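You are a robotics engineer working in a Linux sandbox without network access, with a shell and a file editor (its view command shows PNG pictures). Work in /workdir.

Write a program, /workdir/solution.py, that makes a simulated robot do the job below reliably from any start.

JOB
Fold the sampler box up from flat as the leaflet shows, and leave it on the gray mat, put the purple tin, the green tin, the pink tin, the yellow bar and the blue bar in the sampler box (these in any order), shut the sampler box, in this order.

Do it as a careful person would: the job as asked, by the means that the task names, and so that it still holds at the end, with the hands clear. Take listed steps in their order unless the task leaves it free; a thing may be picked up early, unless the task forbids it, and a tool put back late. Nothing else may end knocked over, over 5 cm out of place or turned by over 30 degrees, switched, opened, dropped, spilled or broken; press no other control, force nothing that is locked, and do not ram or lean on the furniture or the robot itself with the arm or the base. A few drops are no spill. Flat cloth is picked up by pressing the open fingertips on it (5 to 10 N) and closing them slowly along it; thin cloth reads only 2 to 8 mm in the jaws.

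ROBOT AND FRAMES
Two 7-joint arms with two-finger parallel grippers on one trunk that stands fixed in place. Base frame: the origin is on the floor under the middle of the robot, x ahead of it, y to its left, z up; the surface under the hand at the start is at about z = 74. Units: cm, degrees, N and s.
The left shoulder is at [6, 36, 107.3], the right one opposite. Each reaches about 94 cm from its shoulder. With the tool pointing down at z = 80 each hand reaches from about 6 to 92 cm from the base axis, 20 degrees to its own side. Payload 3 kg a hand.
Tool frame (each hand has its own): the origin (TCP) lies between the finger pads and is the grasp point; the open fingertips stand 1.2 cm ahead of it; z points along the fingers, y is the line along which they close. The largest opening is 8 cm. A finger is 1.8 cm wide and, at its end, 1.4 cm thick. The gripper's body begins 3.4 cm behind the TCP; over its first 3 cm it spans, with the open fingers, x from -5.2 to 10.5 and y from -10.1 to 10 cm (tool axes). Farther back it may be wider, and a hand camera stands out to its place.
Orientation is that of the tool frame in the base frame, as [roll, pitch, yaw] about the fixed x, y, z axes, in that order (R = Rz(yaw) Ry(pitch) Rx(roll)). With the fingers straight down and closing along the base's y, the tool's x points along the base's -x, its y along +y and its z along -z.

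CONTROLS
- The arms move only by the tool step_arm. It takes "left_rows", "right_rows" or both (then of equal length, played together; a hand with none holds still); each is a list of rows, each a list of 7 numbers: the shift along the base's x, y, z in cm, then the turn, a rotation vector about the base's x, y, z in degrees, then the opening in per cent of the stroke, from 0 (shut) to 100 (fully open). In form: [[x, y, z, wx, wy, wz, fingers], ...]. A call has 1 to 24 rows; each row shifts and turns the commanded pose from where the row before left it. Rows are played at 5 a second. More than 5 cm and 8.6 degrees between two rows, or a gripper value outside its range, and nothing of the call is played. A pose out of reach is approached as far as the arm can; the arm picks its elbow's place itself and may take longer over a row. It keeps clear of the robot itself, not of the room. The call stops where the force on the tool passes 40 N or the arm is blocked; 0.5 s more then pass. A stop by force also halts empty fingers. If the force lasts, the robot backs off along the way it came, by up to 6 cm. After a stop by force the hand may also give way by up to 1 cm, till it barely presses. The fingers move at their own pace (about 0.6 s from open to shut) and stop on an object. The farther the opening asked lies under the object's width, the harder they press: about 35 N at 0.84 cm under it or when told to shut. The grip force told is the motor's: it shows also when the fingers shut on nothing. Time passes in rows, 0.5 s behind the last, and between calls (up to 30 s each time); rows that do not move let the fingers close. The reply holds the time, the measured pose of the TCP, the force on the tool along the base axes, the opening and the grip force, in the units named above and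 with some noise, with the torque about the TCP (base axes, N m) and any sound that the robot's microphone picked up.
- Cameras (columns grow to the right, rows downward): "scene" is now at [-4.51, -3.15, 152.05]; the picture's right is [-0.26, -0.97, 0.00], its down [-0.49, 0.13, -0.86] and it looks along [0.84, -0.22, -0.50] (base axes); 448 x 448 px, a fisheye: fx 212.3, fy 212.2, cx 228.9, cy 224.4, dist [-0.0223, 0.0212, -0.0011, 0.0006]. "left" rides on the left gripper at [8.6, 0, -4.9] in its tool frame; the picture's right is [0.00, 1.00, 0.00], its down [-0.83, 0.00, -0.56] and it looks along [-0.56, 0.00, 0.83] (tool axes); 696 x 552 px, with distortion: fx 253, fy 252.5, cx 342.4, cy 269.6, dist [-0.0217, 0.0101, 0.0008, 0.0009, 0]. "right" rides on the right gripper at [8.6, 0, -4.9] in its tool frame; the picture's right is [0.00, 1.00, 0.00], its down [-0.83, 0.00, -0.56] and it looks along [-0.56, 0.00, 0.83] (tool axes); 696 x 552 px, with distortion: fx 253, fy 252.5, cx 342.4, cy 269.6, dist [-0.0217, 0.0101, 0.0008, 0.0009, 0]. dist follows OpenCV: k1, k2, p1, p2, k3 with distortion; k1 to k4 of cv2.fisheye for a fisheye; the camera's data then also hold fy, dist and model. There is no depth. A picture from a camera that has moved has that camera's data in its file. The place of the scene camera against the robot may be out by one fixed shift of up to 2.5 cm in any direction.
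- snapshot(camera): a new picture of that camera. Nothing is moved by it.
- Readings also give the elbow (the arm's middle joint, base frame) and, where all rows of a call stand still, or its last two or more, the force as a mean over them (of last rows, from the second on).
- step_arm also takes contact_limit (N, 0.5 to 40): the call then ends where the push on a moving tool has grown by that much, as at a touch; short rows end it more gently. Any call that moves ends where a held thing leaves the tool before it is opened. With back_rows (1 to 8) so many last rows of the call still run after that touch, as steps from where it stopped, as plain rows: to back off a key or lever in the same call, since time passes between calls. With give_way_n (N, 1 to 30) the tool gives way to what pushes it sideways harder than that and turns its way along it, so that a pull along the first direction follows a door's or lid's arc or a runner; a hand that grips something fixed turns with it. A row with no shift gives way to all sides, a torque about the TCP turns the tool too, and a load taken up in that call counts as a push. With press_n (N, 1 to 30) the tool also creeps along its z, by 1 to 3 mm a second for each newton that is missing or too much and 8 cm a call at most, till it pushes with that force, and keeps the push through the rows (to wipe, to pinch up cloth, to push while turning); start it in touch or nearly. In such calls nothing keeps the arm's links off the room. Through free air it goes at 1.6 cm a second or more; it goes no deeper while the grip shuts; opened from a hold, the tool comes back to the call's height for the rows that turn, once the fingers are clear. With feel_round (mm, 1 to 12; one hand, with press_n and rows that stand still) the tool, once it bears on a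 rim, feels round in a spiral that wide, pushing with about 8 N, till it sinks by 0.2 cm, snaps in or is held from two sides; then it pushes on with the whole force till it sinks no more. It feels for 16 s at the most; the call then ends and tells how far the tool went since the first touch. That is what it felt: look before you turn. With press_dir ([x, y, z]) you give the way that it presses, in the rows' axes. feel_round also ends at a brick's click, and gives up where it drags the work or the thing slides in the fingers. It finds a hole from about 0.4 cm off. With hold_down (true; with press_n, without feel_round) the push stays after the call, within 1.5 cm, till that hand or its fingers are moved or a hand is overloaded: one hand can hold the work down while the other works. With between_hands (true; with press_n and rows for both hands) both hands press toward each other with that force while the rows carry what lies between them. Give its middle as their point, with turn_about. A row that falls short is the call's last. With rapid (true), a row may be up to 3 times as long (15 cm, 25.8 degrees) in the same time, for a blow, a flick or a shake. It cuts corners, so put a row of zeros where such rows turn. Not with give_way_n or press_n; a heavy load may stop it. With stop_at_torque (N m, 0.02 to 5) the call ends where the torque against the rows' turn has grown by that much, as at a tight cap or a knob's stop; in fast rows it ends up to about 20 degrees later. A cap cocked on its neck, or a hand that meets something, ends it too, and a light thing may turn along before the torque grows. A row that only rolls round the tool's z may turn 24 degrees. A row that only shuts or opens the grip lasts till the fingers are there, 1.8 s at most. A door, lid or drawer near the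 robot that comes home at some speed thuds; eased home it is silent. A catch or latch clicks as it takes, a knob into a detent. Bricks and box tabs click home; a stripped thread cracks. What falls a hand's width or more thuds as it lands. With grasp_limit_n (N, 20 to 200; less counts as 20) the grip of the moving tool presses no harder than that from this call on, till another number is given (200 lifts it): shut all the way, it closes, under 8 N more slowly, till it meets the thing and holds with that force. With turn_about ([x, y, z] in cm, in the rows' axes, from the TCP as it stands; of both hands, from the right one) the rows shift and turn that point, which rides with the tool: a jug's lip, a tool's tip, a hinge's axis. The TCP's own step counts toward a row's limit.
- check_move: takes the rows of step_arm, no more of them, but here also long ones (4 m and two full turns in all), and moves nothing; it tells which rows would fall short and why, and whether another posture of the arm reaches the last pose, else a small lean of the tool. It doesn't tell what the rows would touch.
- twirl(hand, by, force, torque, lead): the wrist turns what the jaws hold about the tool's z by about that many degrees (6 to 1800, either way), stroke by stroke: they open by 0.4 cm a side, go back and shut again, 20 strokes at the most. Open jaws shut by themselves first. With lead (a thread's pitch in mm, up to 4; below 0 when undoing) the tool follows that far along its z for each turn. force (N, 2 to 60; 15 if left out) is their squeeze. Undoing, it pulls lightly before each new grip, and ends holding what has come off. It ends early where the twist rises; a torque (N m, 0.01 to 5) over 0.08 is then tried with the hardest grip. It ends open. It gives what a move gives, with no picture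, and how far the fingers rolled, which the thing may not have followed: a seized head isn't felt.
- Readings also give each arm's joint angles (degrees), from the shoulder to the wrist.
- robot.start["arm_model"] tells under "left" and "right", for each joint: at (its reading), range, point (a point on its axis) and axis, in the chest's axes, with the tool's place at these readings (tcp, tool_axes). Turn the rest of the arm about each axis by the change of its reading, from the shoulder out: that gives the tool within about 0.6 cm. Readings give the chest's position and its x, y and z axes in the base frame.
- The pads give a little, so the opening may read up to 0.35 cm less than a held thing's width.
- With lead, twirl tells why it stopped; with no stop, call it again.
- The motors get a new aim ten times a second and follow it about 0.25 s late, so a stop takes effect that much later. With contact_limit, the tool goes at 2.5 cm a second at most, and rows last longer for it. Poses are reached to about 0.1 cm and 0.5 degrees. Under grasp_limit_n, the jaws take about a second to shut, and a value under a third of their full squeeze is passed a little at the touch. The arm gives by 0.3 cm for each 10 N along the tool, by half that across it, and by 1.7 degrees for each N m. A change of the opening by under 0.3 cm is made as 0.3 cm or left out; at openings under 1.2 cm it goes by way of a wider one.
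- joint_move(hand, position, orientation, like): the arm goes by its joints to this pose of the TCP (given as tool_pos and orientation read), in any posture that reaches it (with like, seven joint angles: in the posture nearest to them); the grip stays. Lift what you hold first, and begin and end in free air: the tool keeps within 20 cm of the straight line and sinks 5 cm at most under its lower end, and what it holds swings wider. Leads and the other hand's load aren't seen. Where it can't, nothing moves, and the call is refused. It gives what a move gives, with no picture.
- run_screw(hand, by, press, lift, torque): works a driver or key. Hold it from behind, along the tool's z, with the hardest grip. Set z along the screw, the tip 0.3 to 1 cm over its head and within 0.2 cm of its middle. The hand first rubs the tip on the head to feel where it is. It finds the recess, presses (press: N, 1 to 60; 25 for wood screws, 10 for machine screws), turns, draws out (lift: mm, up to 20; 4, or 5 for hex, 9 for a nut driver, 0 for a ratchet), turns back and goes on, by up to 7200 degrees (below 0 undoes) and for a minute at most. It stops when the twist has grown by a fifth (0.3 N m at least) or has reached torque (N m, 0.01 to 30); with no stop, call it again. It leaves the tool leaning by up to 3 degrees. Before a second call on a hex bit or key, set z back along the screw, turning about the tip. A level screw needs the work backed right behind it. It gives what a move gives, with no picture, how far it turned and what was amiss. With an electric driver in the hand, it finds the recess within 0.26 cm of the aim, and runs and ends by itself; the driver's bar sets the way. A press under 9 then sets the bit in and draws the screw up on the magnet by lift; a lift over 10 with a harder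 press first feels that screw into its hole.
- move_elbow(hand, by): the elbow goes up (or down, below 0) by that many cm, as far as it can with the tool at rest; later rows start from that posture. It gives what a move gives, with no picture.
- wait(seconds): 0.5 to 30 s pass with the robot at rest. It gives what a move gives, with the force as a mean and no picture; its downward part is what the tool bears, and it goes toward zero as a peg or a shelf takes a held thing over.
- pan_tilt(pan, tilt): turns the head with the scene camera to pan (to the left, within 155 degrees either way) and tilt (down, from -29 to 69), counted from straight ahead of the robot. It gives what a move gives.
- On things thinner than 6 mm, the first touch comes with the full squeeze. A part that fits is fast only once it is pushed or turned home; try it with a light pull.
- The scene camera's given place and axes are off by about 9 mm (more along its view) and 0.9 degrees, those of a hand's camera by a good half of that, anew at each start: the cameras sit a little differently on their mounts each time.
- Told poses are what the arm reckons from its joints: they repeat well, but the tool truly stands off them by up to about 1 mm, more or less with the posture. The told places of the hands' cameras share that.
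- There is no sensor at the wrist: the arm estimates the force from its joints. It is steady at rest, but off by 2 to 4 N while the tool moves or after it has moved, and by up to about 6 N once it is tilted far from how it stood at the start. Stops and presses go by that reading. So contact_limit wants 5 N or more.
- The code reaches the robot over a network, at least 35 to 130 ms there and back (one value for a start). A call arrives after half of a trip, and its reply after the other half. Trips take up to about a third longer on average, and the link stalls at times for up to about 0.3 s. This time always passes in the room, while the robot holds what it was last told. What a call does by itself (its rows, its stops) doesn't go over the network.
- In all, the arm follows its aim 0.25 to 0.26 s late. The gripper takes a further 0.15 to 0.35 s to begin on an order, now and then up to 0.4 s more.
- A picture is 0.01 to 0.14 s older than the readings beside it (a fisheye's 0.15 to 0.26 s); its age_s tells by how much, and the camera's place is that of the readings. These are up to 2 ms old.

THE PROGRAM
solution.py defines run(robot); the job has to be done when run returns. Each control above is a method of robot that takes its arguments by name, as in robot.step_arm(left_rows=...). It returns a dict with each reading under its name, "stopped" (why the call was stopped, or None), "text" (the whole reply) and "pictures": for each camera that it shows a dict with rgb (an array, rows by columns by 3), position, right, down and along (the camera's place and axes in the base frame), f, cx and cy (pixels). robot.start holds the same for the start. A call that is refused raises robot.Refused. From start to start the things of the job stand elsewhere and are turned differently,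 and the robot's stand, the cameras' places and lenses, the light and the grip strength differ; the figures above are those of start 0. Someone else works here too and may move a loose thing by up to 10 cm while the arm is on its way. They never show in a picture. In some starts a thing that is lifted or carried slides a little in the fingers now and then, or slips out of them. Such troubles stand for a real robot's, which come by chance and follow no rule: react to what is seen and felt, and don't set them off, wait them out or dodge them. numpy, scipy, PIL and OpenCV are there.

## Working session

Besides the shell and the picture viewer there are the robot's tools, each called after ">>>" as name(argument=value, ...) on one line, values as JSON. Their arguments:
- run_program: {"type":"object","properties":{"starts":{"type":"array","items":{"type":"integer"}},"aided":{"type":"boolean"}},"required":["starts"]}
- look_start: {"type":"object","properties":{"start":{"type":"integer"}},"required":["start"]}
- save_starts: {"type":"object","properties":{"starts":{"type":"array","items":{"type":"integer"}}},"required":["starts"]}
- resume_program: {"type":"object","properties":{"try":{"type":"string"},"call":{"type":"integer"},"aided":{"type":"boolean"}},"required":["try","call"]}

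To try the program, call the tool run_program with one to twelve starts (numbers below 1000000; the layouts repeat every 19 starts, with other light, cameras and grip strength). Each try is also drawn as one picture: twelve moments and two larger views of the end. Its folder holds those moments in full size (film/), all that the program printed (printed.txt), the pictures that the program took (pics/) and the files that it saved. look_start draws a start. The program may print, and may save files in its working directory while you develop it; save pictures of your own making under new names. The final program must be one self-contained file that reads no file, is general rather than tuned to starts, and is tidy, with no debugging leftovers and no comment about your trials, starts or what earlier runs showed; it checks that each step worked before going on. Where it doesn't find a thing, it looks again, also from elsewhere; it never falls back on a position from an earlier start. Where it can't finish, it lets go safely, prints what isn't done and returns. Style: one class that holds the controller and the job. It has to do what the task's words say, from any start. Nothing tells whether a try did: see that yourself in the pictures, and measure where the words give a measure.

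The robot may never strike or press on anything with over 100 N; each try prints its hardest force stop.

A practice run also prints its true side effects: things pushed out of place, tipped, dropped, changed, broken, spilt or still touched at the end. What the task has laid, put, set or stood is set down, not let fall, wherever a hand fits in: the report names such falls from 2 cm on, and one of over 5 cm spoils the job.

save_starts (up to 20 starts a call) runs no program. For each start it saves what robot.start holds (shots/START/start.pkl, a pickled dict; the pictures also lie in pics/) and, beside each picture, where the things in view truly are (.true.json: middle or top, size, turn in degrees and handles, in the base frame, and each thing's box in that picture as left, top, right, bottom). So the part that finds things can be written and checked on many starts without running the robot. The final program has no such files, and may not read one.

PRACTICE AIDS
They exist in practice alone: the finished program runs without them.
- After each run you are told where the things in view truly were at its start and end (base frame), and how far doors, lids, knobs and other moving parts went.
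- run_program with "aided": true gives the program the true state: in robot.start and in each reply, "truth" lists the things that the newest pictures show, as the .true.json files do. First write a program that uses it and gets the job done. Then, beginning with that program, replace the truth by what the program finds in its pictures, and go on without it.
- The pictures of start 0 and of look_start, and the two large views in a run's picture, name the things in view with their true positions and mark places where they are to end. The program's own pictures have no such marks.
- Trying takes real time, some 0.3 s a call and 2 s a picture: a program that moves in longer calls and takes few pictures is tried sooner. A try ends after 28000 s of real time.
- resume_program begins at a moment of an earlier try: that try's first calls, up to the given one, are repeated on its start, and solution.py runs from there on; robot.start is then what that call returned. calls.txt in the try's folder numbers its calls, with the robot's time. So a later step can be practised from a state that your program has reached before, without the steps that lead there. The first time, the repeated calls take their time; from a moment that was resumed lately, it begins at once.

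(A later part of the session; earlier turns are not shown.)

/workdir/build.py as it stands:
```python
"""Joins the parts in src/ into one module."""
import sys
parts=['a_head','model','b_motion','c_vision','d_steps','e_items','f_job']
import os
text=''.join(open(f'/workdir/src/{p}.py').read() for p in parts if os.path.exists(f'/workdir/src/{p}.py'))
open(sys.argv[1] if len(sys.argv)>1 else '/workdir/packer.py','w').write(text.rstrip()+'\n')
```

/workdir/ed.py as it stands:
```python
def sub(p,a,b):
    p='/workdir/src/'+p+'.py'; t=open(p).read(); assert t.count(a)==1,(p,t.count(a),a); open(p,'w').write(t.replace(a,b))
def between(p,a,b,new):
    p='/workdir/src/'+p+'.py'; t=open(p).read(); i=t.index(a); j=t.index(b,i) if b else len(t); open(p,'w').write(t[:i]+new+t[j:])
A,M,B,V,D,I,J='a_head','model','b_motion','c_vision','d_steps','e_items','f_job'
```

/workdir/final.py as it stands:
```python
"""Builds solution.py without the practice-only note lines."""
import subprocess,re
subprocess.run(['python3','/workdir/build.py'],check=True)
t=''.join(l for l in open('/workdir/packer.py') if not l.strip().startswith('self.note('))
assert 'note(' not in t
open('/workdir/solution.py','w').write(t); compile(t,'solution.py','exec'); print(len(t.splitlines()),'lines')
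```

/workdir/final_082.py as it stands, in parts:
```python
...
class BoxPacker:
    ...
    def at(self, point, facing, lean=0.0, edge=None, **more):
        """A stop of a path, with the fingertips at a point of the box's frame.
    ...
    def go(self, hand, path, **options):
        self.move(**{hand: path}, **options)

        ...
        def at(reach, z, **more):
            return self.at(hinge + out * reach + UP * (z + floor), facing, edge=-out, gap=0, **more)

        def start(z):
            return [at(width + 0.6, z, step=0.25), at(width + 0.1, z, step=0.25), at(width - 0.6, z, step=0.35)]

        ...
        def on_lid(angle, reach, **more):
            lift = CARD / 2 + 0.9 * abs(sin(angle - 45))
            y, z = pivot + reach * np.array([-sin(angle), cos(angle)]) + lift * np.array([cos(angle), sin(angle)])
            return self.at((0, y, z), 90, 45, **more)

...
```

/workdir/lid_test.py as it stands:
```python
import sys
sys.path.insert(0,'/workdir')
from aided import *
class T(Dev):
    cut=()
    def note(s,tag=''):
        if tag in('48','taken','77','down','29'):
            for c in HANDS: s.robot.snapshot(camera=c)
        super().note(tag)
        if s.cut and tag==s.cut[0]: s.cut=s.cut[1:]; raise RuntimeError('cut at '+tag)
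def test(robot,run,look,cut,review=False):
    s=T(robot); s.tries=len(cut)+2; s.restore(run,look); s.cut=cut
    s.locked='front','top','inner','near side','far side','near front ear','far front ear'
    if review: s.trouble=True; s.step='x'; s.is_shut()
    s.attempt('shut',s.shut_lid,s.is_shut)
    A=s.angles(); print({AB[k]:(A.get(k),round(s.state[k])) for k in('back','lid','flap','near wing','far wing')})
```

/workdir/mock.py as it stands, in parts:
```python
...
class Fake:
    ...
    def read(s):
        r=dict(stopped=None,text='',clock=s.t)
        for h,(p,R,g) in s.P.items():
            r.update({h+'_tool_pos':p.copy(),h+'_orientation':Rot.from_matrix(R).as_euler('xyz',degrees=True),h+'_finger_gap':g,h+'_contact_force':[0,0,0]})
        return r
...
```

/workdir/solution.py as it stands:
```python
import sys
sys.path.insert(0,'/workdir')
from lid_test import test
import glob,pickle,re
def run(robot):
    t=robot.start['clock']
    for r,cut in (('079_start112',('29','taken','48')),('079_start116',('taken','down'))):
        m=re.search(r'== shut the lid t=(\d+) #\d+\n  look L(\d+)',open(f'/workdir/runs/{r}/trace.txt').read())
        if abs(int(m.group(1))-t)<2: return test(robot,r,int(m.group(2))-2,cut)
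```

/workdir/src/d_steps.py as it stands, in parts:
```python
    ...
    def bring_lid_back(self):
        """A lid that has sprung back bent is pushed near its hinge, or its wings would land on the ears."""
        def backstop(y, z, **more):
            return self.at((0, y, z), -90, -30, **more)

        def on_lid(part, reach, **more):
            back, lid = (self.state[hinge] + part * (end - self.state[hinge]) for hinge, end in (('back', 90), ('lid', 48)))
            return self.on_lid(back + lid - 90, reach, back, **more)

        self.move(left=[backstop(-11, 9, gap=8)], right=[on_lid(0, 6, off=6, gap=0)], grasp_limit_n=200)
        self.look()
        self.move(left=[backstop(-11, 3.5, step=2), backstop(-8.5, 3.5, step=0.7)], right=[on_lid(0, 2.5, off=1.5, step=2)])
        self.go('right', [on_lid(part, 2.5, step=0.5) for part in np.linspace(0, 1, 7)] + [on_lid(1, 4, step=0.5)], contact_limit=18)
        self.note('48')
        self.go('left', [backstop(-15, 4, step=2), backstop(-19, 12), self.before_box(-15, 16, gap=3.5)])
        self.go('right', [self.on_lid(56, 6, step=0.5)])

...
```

```bash
cd /workdir && cp final_082.py solution.py; cat runs/091_start112/trace.txt runs/092_start116/trace.txt | cut -c1-200
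```

```text
== shut t=585 #0
  look L2 156:0.80 at 58.6 -13.5 181.3 err 0.06 -0.01 0.0 
29 t=596 #9 q6=19| L -0.0 -11.5 4.0 F 1 1 7 g8.0 | R -0.0 1.8 16.6 F -1 3 2 g0.0 | box 0.1 -0.0 y-0 BW=31 LID=28 nBE=96 IW=91 fBE=94 nW=95 fW=95 FL=62 FW=90 WT=88 nFE=90 fS=89 nS=89 fFE=90
>> shut: cut at 29
  elbows [[ 29.  34. 130.]
 [ 19. -41. 137.]] -> [ 24.  27. 133.  19. -41. 137.] None clock: 605.4 left_tool_pos: [58.23, 1.45, 92.28] left_orientation: [179.9, -0.1, 91.1] left_contact_force: [-0.4, -1.1, 1.0] left_torque: [0.
  review BW=46 LID=3 FL=62 L4 139:0.93 19:1.00 at 58.5 -13.3 181.1 err 0.03 -0.15 -0.1 BW 31:46 LID 11:3
>> again: shut t=605 #15
  look L6 140:0.92 at 58.5 -13.2 181.2 err 0.01 0.03 -0.1 BW 31:46 LID 11:3
29 t=617 #25 q6=20| L -0.0 -11.4 3.9 F 3 -1 9 g8.0 | R 0.0 1.8 16.6 F -0 4 1 g0.0 | box 0.0 0.0 y-0 
  look L7 117:0.99 at 58.5 -13.1 181.4 err 0.04 -0.04 0.5 
taken t=624 #31 q6=29| L 0.0 -5.0 11.2 F 0 -0 1 g3.6 | R -0.0 2.8 8.9 F -1 1 0 g0.0 | box 0.1 0.3 y-0 BW=90 LID=61 FL=73
>> shut: cut at taken
  review BW=42 LID=39 FL=62 L9 70:0.99 12:0.99 at 58.5 -13.5 181.6 err 0.09 -0.10 -0.2 BW 88:42 LID 27:39
>> again: shut t=631 #36
  look L11 107:0.97 at 58.4 -13.4 181.7 err 0.04 -0.04 -0.0 BW 88:46
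48 t=642 #44 q6=12| L -0.0 -8.6 3.5 F 1 -0 -0 g8.0 | R -0.1 4.7 8.2 F -0 3 1 g0.0 | box 0.0 -0.1 y0 LID=45 FL=62
>> shut: cut at 48
  review BW=46 LID=33 FL=62 L13 136:0.96 14:1.00 at 58.5 -13.4 181.5 err 0.09 -0.10 -0.2 BW 68:46
>> again: shut t=648 #49
  look L15 105:0.98 at 58.5 -13.4 181.8 err 0.06 -0.08 0.0 BW 68:52 LID 29:20
48 t=660 #57 q6=12| L 0.0 -8.5 3.6 F -0 -0 0 g8.0 | R 0.0 4.7 8.2 F 0 2 -0 g0.0 | box 0.1 -0.1 y0 fBE=95
  MOVED sampler box [-0.1  2.8  0. ] tilt 0 t=664
  MOVED purple tin [-0.1  2.7  0. ] tilt 0 t=664
  MOVED green tin [-0.1  2.8  0. ] tilt 0 t=664
  MOVED pink tin [-0.1  2.7  0. ] tilt 0 t=664
  MOVED yellow bar [-0.1  2.7  0. ] tilt 0 t=664
  MOVED blue bar [-0.1  2.7  0. ] tilt 0 t=664
  look L16 121:0.48 at 58.5 -13.4 181.8 err 0.16 -2.98 0.0 BW 85:52 LID 41:20
>> shut: the box is not as it was
  review BW=44 LID=41 FL=62 L18 86:0.98 4:1.00 at 58.4 -10.5 181.9 err 0.13 -0.08 -0.3 BW 67:44
>> again: shut t=673 #65
  look L20 107:0.99 at 58.3 -10.5 182.0 err 0.02 -0.11 -0.1 BW 67:50
48 t=684 #73 q6=11| L 0.0 -8.5 3.5 F 0 -1 0 g8.0 | R -0.0 4.8 8.2 F -1 2 0 g0.0 | box 0.1 -0.0 y-0 
  MOVED sampler box [-0.1  2.4  0. ] tilt 0 t=689
  MOVED purple tin [-0.1  2.4  0. ] tilt 0 t=689
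  MOVED green tin [-0.1  2.4  0. ] tilt 0 t=689
  MOVED pink tin [-0.1  2.3  0. ] tilt 0 t=689
  MOVED yellow bar [0.  2.4 0. ] tilt 0 t=689
  MOVED blue bar [-0.1  2.4  0. ] tilt 0 t=689
  look L21 132:0.51 at 58.3 -10.5 182.0 err 0.22 -2.51 -0.1 BW 88:50 LID 41:23
>> shut: the box is not as it was
  review BW=46 LID=41 FL=62 L23 83:0.98 4:1.00 at 58.2 -8.0 181.9 err 0.07 -0.01 0.2 BW 68:46
>> again: shut t=697 #81
== shut t=714 #0
  look L2 187:0.90 at 57.2 -5.0 181.8 err -0.19 -0.21 0.1 
29 t=724 #9 q6=15| L 0.0 -11.4 4.1 F 2 0 8 g8.0 | R 0.0 1.8 16.6 F 2 5 3 g0.0 | box -0.2 -0.2 y0 nBE=94 nS=89 nW=94 BW=32 nFE=90 LID=28 FW=90 WT=88 FL=62 IW=92 fW=96 fFE=90 fBE=94 fS=89
  look L3 152:0.96 at 57.4 -4.9 182.3 err -0.03 -0.31 0.6 
taken t=732 #15 q6=23| L -0.1 -4.9 11.3 F 1 2 4 g3.5 | R 0.3 2.8 8.9 F 1 3 1 g0.0 | box -0.0 -0.3 y-0 BW=87 LID=63 FL=78
>> shut: cut at taken
  review BW=41 LID=35 FL=62 L5 78:0.99 4:0.98 at 57.4 -4.8 182.3 err -0.04 -0.20 0.2 BW 88:41
>> again: shut t=738 #20
  look L7 124:0.97 at 57.3 -4.7 182.3 err -0.11 -0.13 0.2 BW 88:43
48 t=750 #28 q6=9| L 0.1 -8.6 3.5 F 1 -0 3 g8.0 | R 0.0 4.8 8.2 F 1 5 2 g0.0 | box -0.1 -0.1 y-0 BW=91 LID=46 FL=62
  MOVED sampler box [-0.1  2.3  0. ] tilt 0 t=755
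  MOVED purple tin [-0.1  2.2  0. ] tilt 0 t=755
  MOVED green tin [0.  2.2 0. ] tilt 0 t=755
  MOVED pink tin [-0.1  2.2  0. ] tilt 0 t=755
  MOVED yellow bar [-0.1  2.3  0. ] tilt 0 t=755
  MOVED blue bar [-0.1  2.2  0. ] tilt 0 t=755
  look L8 151:0.54 at 57.3 -4.7 182.3 err -0.01 -2.43 -0.3 BW 87:43 LID 43:29
>> shut: the box is not as it was
  review BW=44 LID=41 FL=62 L10 78:0.99 4:0.88 at 57.2 -2.5 182.8 err -0.09 -0.15 -0.2 BW 68:44
>> again: shut t=764 #36
  look L12 113:0.99 at 57.2 -2.4 182.9 err -0.09 -0.05 -0.1 BW 68:47
48 t=775 #44 q6=9| L 0.0 -8.6 3.5 F 1 1 2 g8.0 | R 0.0 4.7 8.2 F 1 4 4 g0.0 | box -0.1 -0.0 y0 LID=47
  MOVED sampler box [-0.2  2.6  0. ] tilt 0 t=780
  MOVED purple tin [-0.2  2.5  0. ] tilt 0 t=780
  MOVED green tin [-0.1  2.4  0. ] tilt 0 t=780
  MOVED pink tin [-0.1  2.5  0. ] tilt 0 t=780
  MOVED yellow bar [-0.2  2.5  0. ] tilt 0 t=780
  MOVED blue bar [-0.1  2.5  0. ] tilt 0 t=780
  look L13 155:0.54 at 57.2 -2.4 182.9 err 0.11 -2.75 -0.1 BW 86:47 LID 43:35
>> shut: the box is not as it was
  review BW=47 LID=41 FL=62 L15 79:0.99 5:1.00 at 57.2 0.2 183.4 err -0.05 -0.16 0.4 BW 68:47
>> again: shut t=790 #52
  look L17 118:0.98 at 57.1 0.3 183.5 err -0.08 -0.11 0.5 BW 68:47
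48 t=801 #59 q6=9| L -0.1 -8.6 3.5 F 1 1 2 g8.0 | R -0.0 4.8 8.2 F 0 2 4 g0.0 | box -0.1 -0.1 y-1 
  MOVED sampler box [-0.2  2.5  0. ] tilt 0 t=806
  MOVED purple tin [-0.2  2.5  0. ] tilt 0 t=806
  MOVED green tin [-0.2  2.4  0. ] tilt 0 t=806
  MOVED pink tin [-0.2  2.5  0. ] tilt 0 t=806
  MOVED yellow bar [-0.3  2.4  0. ] tilt 0 t=806
  MOVED blue bar [-0.2  2.5  0. ] tilt 0 t=806
  look L18 158:0.55 at 57.1 0.3 183.5 err 0.12 -2.61 -0.7 BW 86:47 LID 43:33
>> shut: the box is not as it was
  review BW=44 LID=41 FL=62 L20 79:0.99 5:1.00 at 56.9 2.7 184.1 err -0.06 -0.18 -0.1 BW 68:44
>> again: shut t=814 #67
```

```bash
cd /workdir && cmp solution.py final_082.py && python3 - <<'EOF'
from ed import *
sub(D,"+ [on_lid(1, 4, step=0.5)], contact_limit=18)","+ [on_lid(1, 8, step=0.5)], contact_limit=18)")
sub(D,"self.go('right', [self.on_lid(56, 6, step=0.5)])","self.go('right', [self.on_lid(56, 8, step=0.5), self.on_lid(56, 6, step=1)])")
sub(D,"return self.at((0, y, z), -90, -30, **more)","return self.at((0, y, z), -90, -27, **more)")
EOF
python3 build.py; cat > sol_lid.py <<'EOF'
import sys
sys.path.insert(0,'/workdir')
from lid_test import test
import glob,pickle,re
def run(robot):
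    t=robot.start['clock']
    for r,cut in (('079_start112',('taken','48')),('079_start116',('taken','down')),('079_start102',('77',))):
        m=re.search(r'== shut the lid t=(\d+) #\d+\n  look L(\d+)',open(f'/workdir/runs/{r}/trace.txt').read())
        if abs(int(m.group(1))-t)<2: return test(robot,r,int(m.group(2))-2,cut)
EOF
cp sol_lid.py solution.py
```

```text
(no output)
```

>>> resume_program(try="079_start112", call=367, aided=true)

```text
start 112: the program ran to its end; ended at 677 s after 63 calls; force stops 0; side effects: none; picture: runs/093_start112/film.png
truly, at the start (base frame, cm): sampler box middle [59.0, -12.3, 74.2], turned -173.0 degrees; gray mat top [57.1, -11.0, 74.0], turned -90.0 degrees; purple tin middle [53.9, 22.3, 75.9], turned 129.0 degrees; sampler box inside top [59.0, -12.4, 74.3], turned -173.0 degrees; green tin middle [61.0, 27.9, 75.9], turned 129.0 degrees; pink tin middle [68.0, 33.5, 75.9], turned 129.0 degrees; yellow bar middle [61.8, 18.9, 75.9], turned 129.0 degrees; blue bar middle [69.6, 25.1, 75.9], turned 129.0 degrees; cream prep board middle [63.3, 25.0, 74.5], turned 129.0 degrees; sampler box back wall middle [60.3, -22.4, 74.2], turned to -0.0 degrees (shut 90.0, open 0.0); sampler box lid middle [61.6, -32.1, 74.2], turned to 0.0 degrees (shut 90.0, open 0.0); sampler box right back ear middle [48.7, -23.9, 74.2], turned to 0.0 degrees (shut 90.0, open 0.0); sampler box inner wall middle [56.9, 3.6, 74.2], turned to -0.0 degrees (shut 90.0, open 0.0); sampler box left back ear middle [71.9, -20.8, 74.2], turned to 0.0 degrees (shut 90.0, open 0.0); sampler box right lid wing middle [51.0, -33.8, 74.2], turned to 0.0 degrees (shut 90.0, open 0.0); sampler box left lid wing middle [72.3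, -31.0, 74.2], turned to 0.0 degrees (shut 90.0, open 0.0)
truly, at the end (base frame, cm): sampler box middle [58.5, -12.6, 74.2], turned -179.0 degrees; sampler box wall top middle [58.3, -5.3, 79.4], turned to 87.3 degrees (shut 90.0, open 0.0); sampler box front wall middle [58.3, -5.1, 76.8], turned to 89.5 degrees (shut 90.0, open 0.0); sampler box lid flap middle [58.4, -6.1, 77.3], turned to 87.9 degrees (shut 90.0, open 0.0); sampler box inner wall middle [58.3, -5.7, 76.8], turned to 91.9 degrees (shut 90.0, open 0.0); sampler box lid middle [58.5, -13.3, 79.4], turned to 91.9 degrees (shut 90.0, open 0.0); sampler box right side middle [49.4, -12.9, 76.8], turned to 89.2 degrees (shut 90.0, open 0.0); sampler box left side middle [67.7, -12.4, 76.8], turned to 89.2 degrees (shut 90.0, open 0.0); sampler box back wall middle [58.7, -20.3, 76.8], turned to 87.8 degrees (shut 90.0, open 0.0); guest towel middle [74.6, -60.2, 75.9], its own corners [[69.0, -49.3, 74.3], [67.4, -63.2, 75.9], [63.6, -71.2, 74.7], [76.5, -50.6, 79.0]], 33% lying open; cream prep board middle [63.3, 25.0, 74.5], turned 129.0 degrees; box leaflet middle [85.1, -11.0, 87.3], turned -90.0 degrees
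truly, parts that move: sampler box back wall turns from 90 (shut) to 0 (open) degrees: -0 at the start, -0.1 to 90.6 on the way, 87.8 at the end; sampler box lid turns from 90 (shut) to 0 (open) degrees: 0 at the start, -0.2 to 91.9 on the way, 91.9 at the end; sampler box right back ear turns from 90 (shut) to 0 (open) degrees: 0 at the start, -12 to 172 on the way, 90.8 at the end; sampler box inner wall turns from 90 (shut) to 0 (open) degrees: -0 at the start, -0 to 107.9 on the way, 91.9 at the end; sampler box left back ear turns from 90 (shut) to 0 (open) degrees: 0 at the start, -7.9 to 172 on the way, 90.8 at the end; sampler box right lid wing turns from 90 (shut) to 0 (open) degrees: 0 at the start, 0 to 168.7 on the way, 94.4 at the end; sampler box left lid wing turns from 90 (shut) to 0 (open) degrees: 0 at the start, 0 to 169.1 on the way, 94.6 at the end; sampler box lid flap turns from 90 (shut) to 0 (open) degrees: 0 at the start, 0 to 123.9 on the way, 87.9 at the end
shut: cut at taken
again: shut t=611 #21
shut: cut at 48
again: shut t=632 #34
{'BW': (87.8, 89), 'LID': (91.9, 89), 'FL': (87.9, 88), 'nW': (94.4, 95), 'fW': (94.6, 98)}
```

>>> resume_program(try="079_start116", call=443, aided=true)

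```text
start 116: the program ran to its end; ended at 800 s after 59 calls; force stops 1, the hardest at 52 N; side effects: none; picture: runs/094_start116/film.png
truly, at the start (base frame, cm): sampler box middle [63.7, -1.5, 74.2], turned 172.0 degrees; gray mat top [62.1, -1.0, 74.0], turned -90.0 degrees; purple tin middle [74.1, 40.3, 75.9], turned -54.0 degrees; sampler box inside top [63.7, -1.7, 74.3], turned 172.0 degrees; green tin middle [66.8, 35.0, 75.9], turned -54.0 degrees; pink tin middle [59.6, 29.6, 75.9], turned -54.0 degrees; yellow bar middle [66.4, 44.0, 75.9], turned -54.0 degrees; blue bar middle [58.3, 38.1, 75.9], turned -54.0 degrees; sampler box right back ear middle [50.8, -10.0, 74.2], turned to 0.0 degrees (shut 90.0, open 0.0); sampler box right side middle [52.1, 0.0, 74.2], turned to -0.0 degrees (shut 90.0, open 0.0); sampler box right lid wing middle [50.4, -20.2, 74.2], turned to 0.0 degrees (shut 90.0, open 0.0); sampler box back wall middle [62.4, -11.6, 74.2], turned to -0.0 degrees (shut 90.0, open 0.0); sampler box right front ear middle [53.4, 10.1, 74.2], turned to -0.0 degrees (shut 90.0, open 0.0); sampler box lid middle [61.1, -21.3, 74.2], turned to 0.0 degrees (shut 90.0, open 0.0); sampler box front wall middle [65.1, 8.6, 74.2], turned to -0.0 degrees (shut 90.0, open 0.0); sampler box wall top middle [65.5, 11.5, 74.2], turned to -0.0 degrees (shut 90.0, open 0.0)
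truly, at the end (base frame, cm): sampler box wall top middle [56.9, 2.9, 79.4], turned to 87.4 degrees (shut 90.0, open 0.0); sampler box lid flap middle [57.0, 2.2, 77.3], turned to 87.9 degrees (shut 90.0, open 0.0); sampler box front wall middle [56.9, 3.2, 76.8], turned to 89.5 degrees (shut 90.0, open 0.0); sampler box inner wall middle [56.9, 2.5, 76.8], turned to 91.8 degrees (shut 90.0, open 0.0); sampler box lid middle [57.3, -5.0, 79.5], turned to 91.9 degrees (shut 90.0, open 0.0); sampler box left side middle [66.4, -3.9, 76.8], turned to 89.2 degrees (shut 90.0, open 0.0); sampler box right side middle [48.1, -4.9, 76.8], turned to 89.2 degrees (shut 90.0, open 0.0); sampler box back wall middle [57.7, -12.1, 76.8], turned to 87.6 degrees (shut 90.0, open 0.0); guest towel middle [79.6, -50.2, 75.9], its own corners [[74.0, -39.3, 74.3], [72.4, -53.2, 75.9], [68.6, -61.2, 74.7], [81.5, -40.6, 79.0]], 33% lying open; cream prep board middle [64.6, 37.9, 74.5], turned -54.0 degrees; box leaflet middle [90.1, -1.0, 87.3], turned -90.0 degrees
truly, parts that move: sampler box right back ear turns from 90 (shut) to 0 (open) degrees: 0 at the start, -7 to 172 on the way, 90.8 at the end; sampler box right side turns from 90 (shut) to 0 (open) degrees: -0 at the start, -0 to 139.3 on the way, 89.2 at the end; sampler box right lid wing turns from 90 (shut) to 0 (open) degrees: 0 at the start, 0 to 167.8 on the way, 94.3 at the end; sampler box back wall turns from 90 (shut) to 0 (open) degrees: -0 at the start, -0.4 to 90.6 on the way, 87.6 at the end; sampler box right front ear turns from 90 (shut) to 0 (open) degrees: -0 at the start, -7 to 172 on the way, 89.6 at the end; sampler box lid turns from 90 (shut) to 0 (open) degrees: 0 at the start, -0.4 to 91.9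 on the way, 91.9 at the end; sampler box front wall turns from 90 (shut) to 0 (open) degrees: -0 at the start, -0 to 90.5 on the way, 89.5 at the end; sampler box wall top turns from 90 (shut) to 0 (open) degrees: -0 at the start, -0.1 to 97.1 on the way, 87.4 at the end
shut: cut at taken
again: shut t=740 #21
shut: cut at down
again: shut t=780 #49
{'BW': (87.6, 89), 'LID': (91.9, 89), 'FL': (87.9, 88), 'nW': (94.3, 93), 'fW': (95.6, 103)}
```

>>> resume_program(try="079_start102", call=405, aided=true)

```text
start 102: the program ran to its end; ended at 758 s after 55 calls; force stops 0; side effects: none; picture: runs/095_start102/film.png
truly, at the start (base frame, cm): sampler box middle [57.2, -8.2, 74.2], turned -160.0 degrees; gray mat top [62.1, -11.0, 74.0], turned -90.0 degrees; purple tin middle [64.5, 22.4, 75.9], turned -104.0 degrees; sampler box inside top [57.3, -8.3, 74.3], turned -160.0 degrees; green tin middle [55.8, 24.6, 75.9], turned -104.0 degrees; pink tin middle [47.1, 26.8, 75.9], turned -104.0 degrees; yellow bar middle [62.5, 30.8, 75.9], turned -104.0 degrees; blue bar middle [52.8, 33.2, 75.9], turned -104.0 degrees; sampler box right side middle [46.1, -12.1, 74.2], turned to 0.0 degrees (shut 90.0, open 0.0); sampler box right front ear middle [42.7, -2.5, 74.2], turned to -0.0 degrees (shut 90.0, open 0.0); sampler box front wall middle [53.8, 1.4, 74.2], turned to -0.0 degrees (shut 90.0, open 0.0); cream prep board middle [56.7, 28.2, 74.5], turned -104.0 degrees; sampler box wall top middle [52.8, 4.2, 74.2], turned to -0.0 degrees (shut 90.0, open 0.0); sampler box right back ear middle [49.5, -21.7, 74.2], turned to 0.0 degrees (shut 90.0, open 0.0); sampler box inner wall middle [51.9, 6.9, 74.2], turned to -0.0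 degrees (shut 90.0, open 0.0); sampler box back wall middle [60.6, -17.8, 74.2], turned to -0.0 degrees (shut 90.0, open 0.0)
truly, at the end (base frame, cm): sampler box middle [58.5, -12.3, 74.2], turned -177.0 degrees; sampler box wall top middle [58.1, -5.0, 79.4], turned to 87.8 degrees (shut 90.0, open 0.0); sampler box front wall middle [58.0, -4.7, 76.8], turned to 89.5 degrees (shut 90.0, open 0.0); sampler box lid flap middle [58.1, -5.8, 77.3], turned to 87.7 degrees (shut 90.0, open 0.0); sampler box inner wall middle [58.1, -5.4, 76.8], turned to 91.4 degrees (shut 90.0, open 0.0); sampler box lid middle [58.5, -13.0, 79.4], turned to 92.0 degrees (shut 90.0, open 0.0); sampler box left side middle [67.6, -11.8, 76.8], turned to 89.2 degrees (shut 90.0, open 0.0); sampler box right side middle [49.3, -12.8, 76.8], turned to 89.2 degrees (shut 90.0, open 0.0); sampler box back wall middle [58.9, -20.0, 76.8], turned to 87.7 degrees (shut 90.0, open 0.0); guest towel middle [79.6, -60.2, 75.9], its own corners [[74.0, -49.3, 74.3], [72.4, -63.2, 75.9], [68.6, -71.2, 74.7], [81.5, -50.6, 79.0]], 33% lying open; cream prep board middle [56.7, 28.2, 74.5], turned -104.0 degrees; box leaflet middle [90.1, -11.0, 87.3], turned -90.0 degrees
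truly, parts that move: sampler box right side turns from 90 (shut) to 0 (open) degrees: 0 at the start, -0.1 to 141.7 on the way, 89.2 at the end; sampler box right front ear turns from 90 (shut) to 0 (open) degrees: -0 at the start, -11.9 to 172 on the way, 89.6 at the end; sampler box front wall turns from 90 (shut) to 0 (open) degrees: -0 at the start, -0 to 90.5 on the way, 89.5 at the end; sampler box wall top turns from 90 (shut) to 0 (open) degrees: -0 at the start, -0 to 97.7 on the way, 87.8 at the end; sampler box right back ear turns from 90 (shut) to 0 (open) degrees: 0 at the start, -11.9 to 172 on the way, 89.5 at the end; sampler box inner wall turns from 90 (shut) to 0 (open) degrees: -0 at the start, -0 to 107.5 on the way, 91.4 at the end; sampler box back wall turns from 90 (shut) to 0 (open) degrees: -0 at the start, -0.3 to 90.6 on the way, 87.7 at the end; sampler box right lid wing turns from 90 (shut) to 0 (open) degrees: 0 at the start, 0 to 167.6 on the way, 94 at the end
shut: cut at 77
again: shut t=712 #26
{'BW': (87.7, 89), 'LID': (92.0, 89), 'FL': (87.7, 88), 'nW': (94.0, 95), 'fW': (96.8, 98)}
```

```bash
cd /workdir && cp final_082.py solution.py; for r in $(ls -d runs/09[3-9]_*); do echo "-- $r"; grep -v "MOVED .* \(tin\|bar\)\|elbows\|^ \[" $r/trace.txt | cut -c1-170; done
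```

```text
-- runs/093_start112
== shut t=585 #0
  look L2 136:0.87 at 58.5 -13.6 181.3 err 0.03 -0.10 0.1 
29 t=596 #9 q6=18| L -0.1 -11.5 4.0 F 3 0 8 g8.0 | R -0.0 1.8 16.6 F 0 2 2 g0.0 | box 0.0 -0.1 y-0 BW=31 LID=28 nBE=96 IW=91 fBE=94 nW=95 fW=95 FL=62 FW=90 WT=88 nFE=90 f
  look L3 116:0.94 at 58.6 -13.3 181.6 err 0.11 -0.05 -0.2 
taken t=603 #15 q6=28| L 0.0 -5.1 11.2 F 0 -0 1 g3.5 | R 0.1 3.1 8.9 F -1 1 0 g0.0 | box 0.1 0.0 y0 BW=88 LID=62 FL=73
>> shut: cut at taken
  review BW=40 LID=38 FL=62 L5 71:0.99 12:1.00 at 58.5 -13.4 181.4 err 0.02 -0.13 -0.4 BW 89:40 LID 27:38
>> again: shut t=611 #21
  look L7 113:0.95 at 58.5 -13.3 181.6 err 0.04 0.01 -0.2 BW 89:41
48 t=624 #29 q6=15| L -0.1 -8.6 3.5 F 1 -0 -0 g8.0 | R -0.1 1.7 10.8 F -1 3 0 g0.0 | box 0.0 -0.1 y-1 BW=91 LID=47 FL=62
>> shut: cut at 48
  review BW=43 LID=37 FL=62 L9 136:0.96 14:0.98 at 58.6 -13.4 181.5 err 0.14 -0.17 -0.3 BW 82:43 LID 29:37
>> again: shut t=632 #34
  look L11 115:0.97 at 58.6 -13.3 181.6 err 0.10 -0.13 -0.1 BW 82:52
48 t=645 #42 q6=15| L -0.0 -8.5 3.5 F 0 1 -0 g8.0 | R 0.0 1.8 10.8 F -1 2 2 g0.0 | box 0.1 -0.0 y0 fBE=95
  look L12 136:0.93 at 58.6 -13.3 181.6 err 0.10 -0.06 -0.2 
taken t=654 #48 q6=28| L -0.1 -5.0 11.3 F -0 1 1 g3.5 | R -0.0 2.7 9.0 F -1 3 1 g0.0 | box 0.1 -0.1 y0 BW=88 LID=62 FL=74
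77 t=660 #53 q6=25| L 0.0 -4.9 7.3 F 0 -1 2 g3.5 | R -0.0 8.5 4.3 F 0 4 0 g8.0 | box 0.1 0.0 y-1 LID=79 fBE=94 FL=96
down t=664 #57 q6=22| L 0.0 -7.3 4.2 F 1 1 1 g8.0 | R 0.0 8.5 4.3 F -1 2 0 g8.0 | box 0.1 -0.7 y-1 LID=80 nBE=91 fBE=91 FL=88
  review BW=89 LID=89 FL=88 L14 146:0.93 146:0.93 at 58.5 -12.6 181.4 err -0.00 -0.04 0.1 nBE 91:99
done t=677 #63 q6=25| L 0.0 -14.4 17.0 F 1 1 -0 g8.0 | R -0.2 33.6 18.0 F -1 0 1 g8.0 | box -0.0 -0.0 y-0 LID=92
-- runs/094_start116
== shut t=714 #0
  look L2 185:0.93 at 57.2 -5.0 181.9 err -0.17 -0.20 0.2 
29 t=725 #10 q6=14| L 0.0 -11.5 4.0 F 4 0 10 g8.0 | R -0.0 1.8 16.5 F 1 4 3 g0.0 | box -0.2 -0.2 y0 nBE=94 nS=89 nW=94 BW=32 nFE=90 LID=28 FW=90 WT=88 FL=62 IW=92 fW=96 f
  look L3 153:0.95 at 57.4 -4.8 182.4 err 0.07 -0.30 0.2 
taken t=732 #16 q6=23| L -0.0 -5.1 11.3 F 1 1 3 g3.5 | R 0.2 3.0 9.0 F 0 4 4 g0.0 | box -0.0 -0.2 y-0 BW=87 LID=63 FL=76
>> shut: cut at taken
  review BW=41 LID=44 FL=62 L5 74:0.99 5:0.83 at 57.3 -4.7 182.4 err -0.09 -0.14 0.3 BW 89:41 LID 28:44
>> again: shut t=740 #21
  look L7 135:0.96 at 57.3 -4.7 182.4 err -0.13 -0.08 0.2 BW 89:42 LID 28:49 fW 96:103
48 t=753 #29 q6=11| L 0.0 -8.5 3.5 F 1 2 3 g8.0 | R -0.1 1.8 10.8 F 1 2 2 g0.0 | box -0.1 0.0 y-0 BW=90 LID=48 FL=62
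  look L8 141:0.95 at 57.3 -4.8 182.9 err 0.04 -0.22 -0.1 fW 96:103
taken t=762 #35 q6=23| L -0.0 -5.1 11.2 F 1 1 3 g3.5 | R 0.2 2.5 8.9 F 0 2 3 g0.0 | box 0.0 -0.2 y0 BW=88 LID=63 FL=76
77 t=769 #40 q6=19| L 0.0 -4.8 7.4 F 0 -1 4 g3.5 | R -0.1 8.5 4.3 F 2 5 2 g8.0 | box 0.0 -0.2 y0 LID=80 FL=99
down t=773 #44 q6=16| L 0.0 -7.3 4.3 F 2 2 3 g8.0 | R -0.1 8.5 4.3 F 1 2 2 g8.0 | box 0.0 -0.4 y0 nBE=91 FL=88 fBE=90
>> shut: cut at down
  review BW=89 LID=90 FL=88 L10 130:0.94 146:0.90 at 57.4 -4.6 183.2 err 0.14 -0.16 0.2 fW 96:103 fBE 90:98
>> again: shut t=780 #49
down t=787 #53 q6=15| L -0.0 -7.3 4.2 F 0 1 2 g8.0 | R 0.3 33.2 18.1 F 1 1 1 g8.0 | box 0.1 -0.2 y-0 LID=92
  review BW=89 LID=89 FL=88 L12 125:0.97 146:0.91 at 57.4 -4.5 183.4 err 0.08 -0.14 0.4 fW 96:103 fBE 90:98
done t=799 #59 q6=23| L -0.2 -15.0 17.1 F 1 2 3 g8.0 | R 0.1 33.0 18.0 F -0 -1 2 g8.0 | box 0.1 -0.1 y-0 
-- runs/095_start102
== shut t=676 #0
  look L2 164:0.93 at 58.6 -12.9 183.7 err 0.06 0.07 -0.2 
29 t=688 #10 q6=16| L -0.1 -11.5 4.0 F 3 1 8 g8.0 | R -0.0 1.7 16.5 F -2 1 1 g0.0 | box 0.1 0.1 y0 nS=89 nFE=90 FW=90 WT=88 nBE=94 IW=91 BW=32 nW=94 FL=63 LID=29 fW=97 fB
  look L3 110:0.99 at 58.4 -12.7 182.9 err -0.12 -0.03 -1.0 
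taken t=696 #16 q6=26| L -0.1 -5.0 11.2 F 1 1 0 g3.5 | R -0.2 3.0 8.9 F -0 -2 1 g0.0 | box -0.1 -0.0 y1 BW=88 FL=75 LID=62
77 t=704 #21 q6=23| L -0.0 -4.9 7.4 F 1 -2 0 g3.5 | R 0.0 8.5 4.3 F -1 2 1 g8.0 | box -0.0 0.1 y0 BW=89 FL=98 LID=78
>> shut: cut at 77
  review BW=44 LID=47 FL=62 L5 62:1.00 69:0.99 at 58.5 -12.7 183.1 err 0.14 0.01 0.1 BW 80:44 LID 40:47
>> again: shut t=712 #26
  look L7 128:0.99 at 58.5 -12.6 183.1 err 0.12 0.06 0.0 BW 80:49
48 t=725 #34 q6=13| L 0.0 -8.5 3.5 F -1 1 -1 g8.0 | R 0.0 1.8 10.8 F -1 -0 1 g0.0 | box 0.1 -0.0 y-0 FL=63 LID=53 fBE=90
  look L8 123:0.99 at 58.4 -12.6 183.1 err 0.05 -0.03 0.1 fBE 89:97
taken t=734 #40 q6=26| L -0.0 -5.0 11.2 F -0 2 2 g3.5 | R -0.0 2.7 9.0 F -1 -1 2 g0.0 | box 0.1 0.1 y-0 nBE=89 BW=85 FL=67 LID=66
77 t=741 #45 q6=23| L -0.0 -4.9 7.4 F 0 1 3 g3.5 | R -0.0 8.5 4.3 F -2 1 2 g8.0 | box -0.1 -0.1 y-0 BW=87 FL=97 LID=80
down t=745 #49 q6=19| L 0.0 -7.3 4.2 F 1 2 1 g8.0 | R -0.0 8.5 4.3 F -2 -1 2 g8.0 | box -0.1 -0.3 y-0 BW=88 FL=88
  review BW=89 LID=89 FL=88 L10 146:0.99 146:0.94 at 58.5 -12.3 183.2 err 0.04 0.01 0.2 fBE 90:97
done t=757 #55 q6=25| L 0.1 -14.7 17.1 F -0 3 -0 g8.0 | R 0.1 33.3 18.1 F 0 -1 0 g8.0 | box 0.0 0.0 y-0 LID=92
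```

```bash
cd /workdir && python3 final.py && cp solution.py final_096.py && (python3 -m pyflakes solution.py 2>&1 | head; true) && python3 -c "import ast;ast.parse(open('solution.py').read())" && wc -l solution.py && grep -n "note(\|open(\|pickle\|truth" solution.py; diff final_082.py solution.py | head -220
```

```text
1256 lines
python3.13: No module named pyflakes
1256 solution.py
36c36
< RIM_Z = HINGE_Z + WALL
---
> LID_PIVOT = np.array([WALL_Y, HINGE_Z + WALL])
40c40
< REST = {'side': 80, 'ear': 97, 'wing': 95, 'flap': 61}
---
> REST = {'side': 80, 'ear': 97, 'wing': 91, 'flap': 61}
117c117
< LID_POSES = *product((32, 55, 78), (0, 20, 40), (62,)), (85, 65, 62), (88, 91, 89)
---
> LID_POSES = *product((32, 55, 78), (0, 20, 40), (62,)), (85, 65, 62), (87, 78, 97), (88, 91, 89)
876,878c876,908
<     def shut_lid(self):
<         """The right hand brings the lid over and then backs the box, while the left one tucks the flap in."""
<         pivot = np.array([WALL_Y, RIM_Z])
---
>     def astride(self, angle, flap, gap=3.5, above=0.0, **more):
>         """The left fingers on the lid and on its flap, with the lid leaning over by `angle` and the flap bent by `flap`."""
>         along, normal = np.array([-sin(angle), cos(angle)]), np.array([cos(angle), sin(angle)])
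>         jaws, outside = np.array([cos(20), sin(20)]), along * sin(flap) + normal * cos(flap)
>         inset = (CARD / 2 * (cos(flap) - 1) - 3.5 * jaws @ outside) / sin(flap)
>         y, z = LID_PIVOT + (LID - inset) * along + CARD / 2 * normal - jaws * gap / 2 + above * np.array([-jaws[1], jaws[0]])
>         return self.at((0, y, z), 0, -20, gap=gap, ramp=True, **more)
> 
>     def on_lid(self, angle, reach, back=90.0, off=0.0, **more):
>         """The right fingertips on the lid, that far from its hinge, with the lid leaning over by `angle`."""
>         lift = off + CARD / 2 + 0.9 * abs(sin(angle - 45))
>         y, z = (LID_PIVOT + WALL * np.array([cos(back), sin(back) - 1])
>                 + reach * np.array([-sin(angle), cos(angle)]) + lift * np.array([cos(angle), sin(angle)]))
>         return self.at((0, y, z), 90, 45, **more)
> 
>     def before_box(self, y, z, **more):
>         """The left hand leaning away from the lid, the nearer of its open fingers at that place."""
>         return self.at((0, y - 4.5 * cos(20), z - 4 * sin(20)), 0, -20, **more)
> 
>     def bring_lid_over(self):
>         """The right hand pushes the lid near its edge, while the left one holds the front wall down."""
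>         hold, on_lid = self.before_box, self.on_lid
>         slope = self.state['back'] + 0.73 * self.state['lid']
>         self.move(left=[hold(-7.3, 11, gap=8)], right=[self.under_lid(slope - 6, -2, gap=0)])
>         self.look()
>         slope = self.state['back'] + 0.73 * self.state['lid'] - 3
>         self.move(left=[hold(-7.3, 6.8, step=2), hold(-7.3, 5.85, step=0.4)],
>                   right=[self.under_lid(slope - 2, -1), self.under_lid(slope + 1, step=1.5)], grasp_limit_n=200)
>         self.press('left', 10)
>         self.go('right', [self.under_lid(a, 2.0) for a in np.arange(92, slope + 3, -6.5)[::-1]]
>                 + [on_lid(a, 12.6) for a in (12, 18, 24, 29)])
>         self.go('left', [dict(by=UP, step=0.7), hold(-13, 7.5, step=2), hold(-15, 16, gap=3.5)])
>         self.go('right', [on_lid(36, 12.6), on_lid(43, 12.3), on_lid(50, 11.8), on_lid(56, 11), on_lid(56, 6, step=1.2)])
880,881c910,917
<         def hold(y, z, **more):
<             return self.at((0, y - 4.5 * cos(20), z - 4 * sin(20)), 0, -20, **more)
---
>     def bring_lid_back(self):
>         """A lid that has sprung back bent is pushed near its hinge, or its wings would land on the ears."""
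>         def backstop(y, z, **more):
>             return self.at((0, y, z), -90, -27, **more)
> 
>         def on_lid(part, reach, **more):
>             back, lid = (self.state[hinge] + part * (end - self.state[hinge]) for hinge, end in (('back', 90), ('lid', 48)))
>             return self.on_lid(back + lid - 90, reach, back, **more)
883,893c919,924
<         def on_lid(angle, reach, **more):
<             lift = CARD / 2 + 0.9 * abs(sin(angle - 45))
<             y, z = pivot + reach * np.array([-sin(angle), cos(angle)]) + lift * np.array([cos(angle), sin(angle)])
<             return self.at((0, y, z), 90, 45, **more)
< 
<         def astride(angle, flap, gap=3.5, above=0.0, **more):
<             along, normal = np.array([-sin(angle), cos(angle)]), np.array([cos(angle), sin(angle)])
<             jaws, outside = np.array([cos(20), sin(20)]), along * sin(flap) + normal * cos(flap)
<             inset = (CARD / 2 * (cos(flap) - 1) - 3.5 * jaws @ outside) / sin(flap)
<             y, z = pivot + (LID - inset) * along + CARD / 2 * normal - jaws * gap / 2 + above * np.array([-jaws[1], jaws[0]])
<             return self.at((0, y, z), 0, -20, gap=gap, ramp=True, **more)
---
>         self.move(left=[backstop(-11, 9, gap=8)], right=[on_lid(0, 6, off=6, gap=0)], grasp_limit_n=200)
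>         self.look()
>         self.move(left=[backstop(-11, 3.5, step=2), backstop(-8.5, 3.5, step=0.7)], right=[on_lid(0, 2.5, off=1.5, step=2)])
>         self.go('right', [on_lid(part, 2.5, step=0.5) for part in np.linspace(0, 1, 7)] + [on_lid(1, 8, step=0.5)], contact_limit=18)
>         self.go('left', [backstop(-15, 4, step=2), backstop(-19, 12), self.before_box(-15, 16, gap=3.5)])
>         self.go('right', [self.on_lid(56, 8, step=0.5), self.on_lid(56, 6, step=1)])
894a926,927
>     def tuck_flap(self):
>         """The left hand takes the lid over from the right one and tucks the flap in, while that one backs the box."""
898,913c931
<         slope = self.state['back'] + 0.73 * self.state['lid']
<         if slope < 85:
<             self.move(left=[hold(-7.3, 11, gap=8)], right=[self.under_lid(slope - 6, -2, gap=0)])
<             self.look()
<             slope = self.state['back'] + 0.73 * self.state['lid'] - 3
<             self.move(left=[hold(-7.3, 6.8, step=2), hold(-7.3, 5.85, step=0.4)],
<                       right=[self.under_lid(slope - 2, -1), self.under_lid(slope + 1, step=1.5)], grasp_limit_n=200)
<             self.press('left', 10)
<             self.go('right', [self.under_lid(a, 2.0) for a in np.arange(92, slope + 3, -6.5)[::-1]]
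<                     + [on_lid(a, 12.6) for a in (12, 18, 24, 29)])
<             self.go('left', [dict(by=UP, step=0.7), hold(-13, 7.5, step=2), hold(-15, 16, gap=3.5)])
<         else:
<             self.move(left=[hold(-15, 16, gap=3.5)], right=[on_lid(-35, 12.6, gap=0)], grasp_limit_n=200)
<             self.look()
<             self.go('right', [on_lid(a, 12.6) for a in range(-27, 30, 7)])
<         self.go('right', [on_lid(36, 12.6), on_lid(43, 12.3), on_lid(50, 11.8), on_lid(56, 11), on_lid(56, 6, step=1.2)])
---
>         astride = self.astride
920c938,949
<         self.go('left', [astride(a, 179 - a, 8, rows=2) for a in (83, 87, 89.5)], contact_limit=12)
---
> 
>     def shut_lid(self):
>         """Tucks the flap in, unless it is in already, and presses the lid down."""
>         if self.state['back'] + self.state['lid'] > 160:
>             self.go('left', [self.astride(70, 109, 8, above=4), self.astride(70, 109, 8, step=2)])
>         else:
>             if self.state['lid'] < 28:
>                 self.bring_lid_over()
>             else:
>                 self.bring_lid_back()
>             self.tuck_flap()
>         self.go('left', [self.astride(a, 179 - a, 8, rows=2) for a in (83, 87, 89.5)], contact_limit=18)
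1094c1123
<                 if item and item['misfit'] < 0.25 and (np.abs(self.local(item['points']) - (0, 0.5, 0)) < (8.5, 6.8, 5)).all():
---
>                 if item and item['misfit'] < 0.25 and (np.abs(self.local(item['points']) - (0, 0.5, 0)) < (8.4, 6.8, 5)).all():
1163a1193,1197
>     def is_shut(self):
>         """Whether the lid went all the way down under the fingers and has stayed there."""
>         tucked = self.posed(('back', 'lid', 'flap'), *LID_POSES)
>         return tucked and self.state['back'] + self.state['lid'] > 173 and not self.trouble
> 
1171c1205
<                  ('near wing', out, self.fold_lid_part, 1, 170, 2), ('far wing', out, self.fold_lid_part, -1, 170, 2),
---
>                  ('near wing', out, self.fold_lid_part, 1, 163, 2), ('far wing', out, self.fold_lid_part, -1, 163, 2),
1199c1233
<         self.attempt('shut the lid', self.shut_lid, lambda: self.posed(('back', 'lid', 'flap'), *LID_POSES))
---
>         self.attempt('shut the lid', self.shut_lid, self.is_shut)
```

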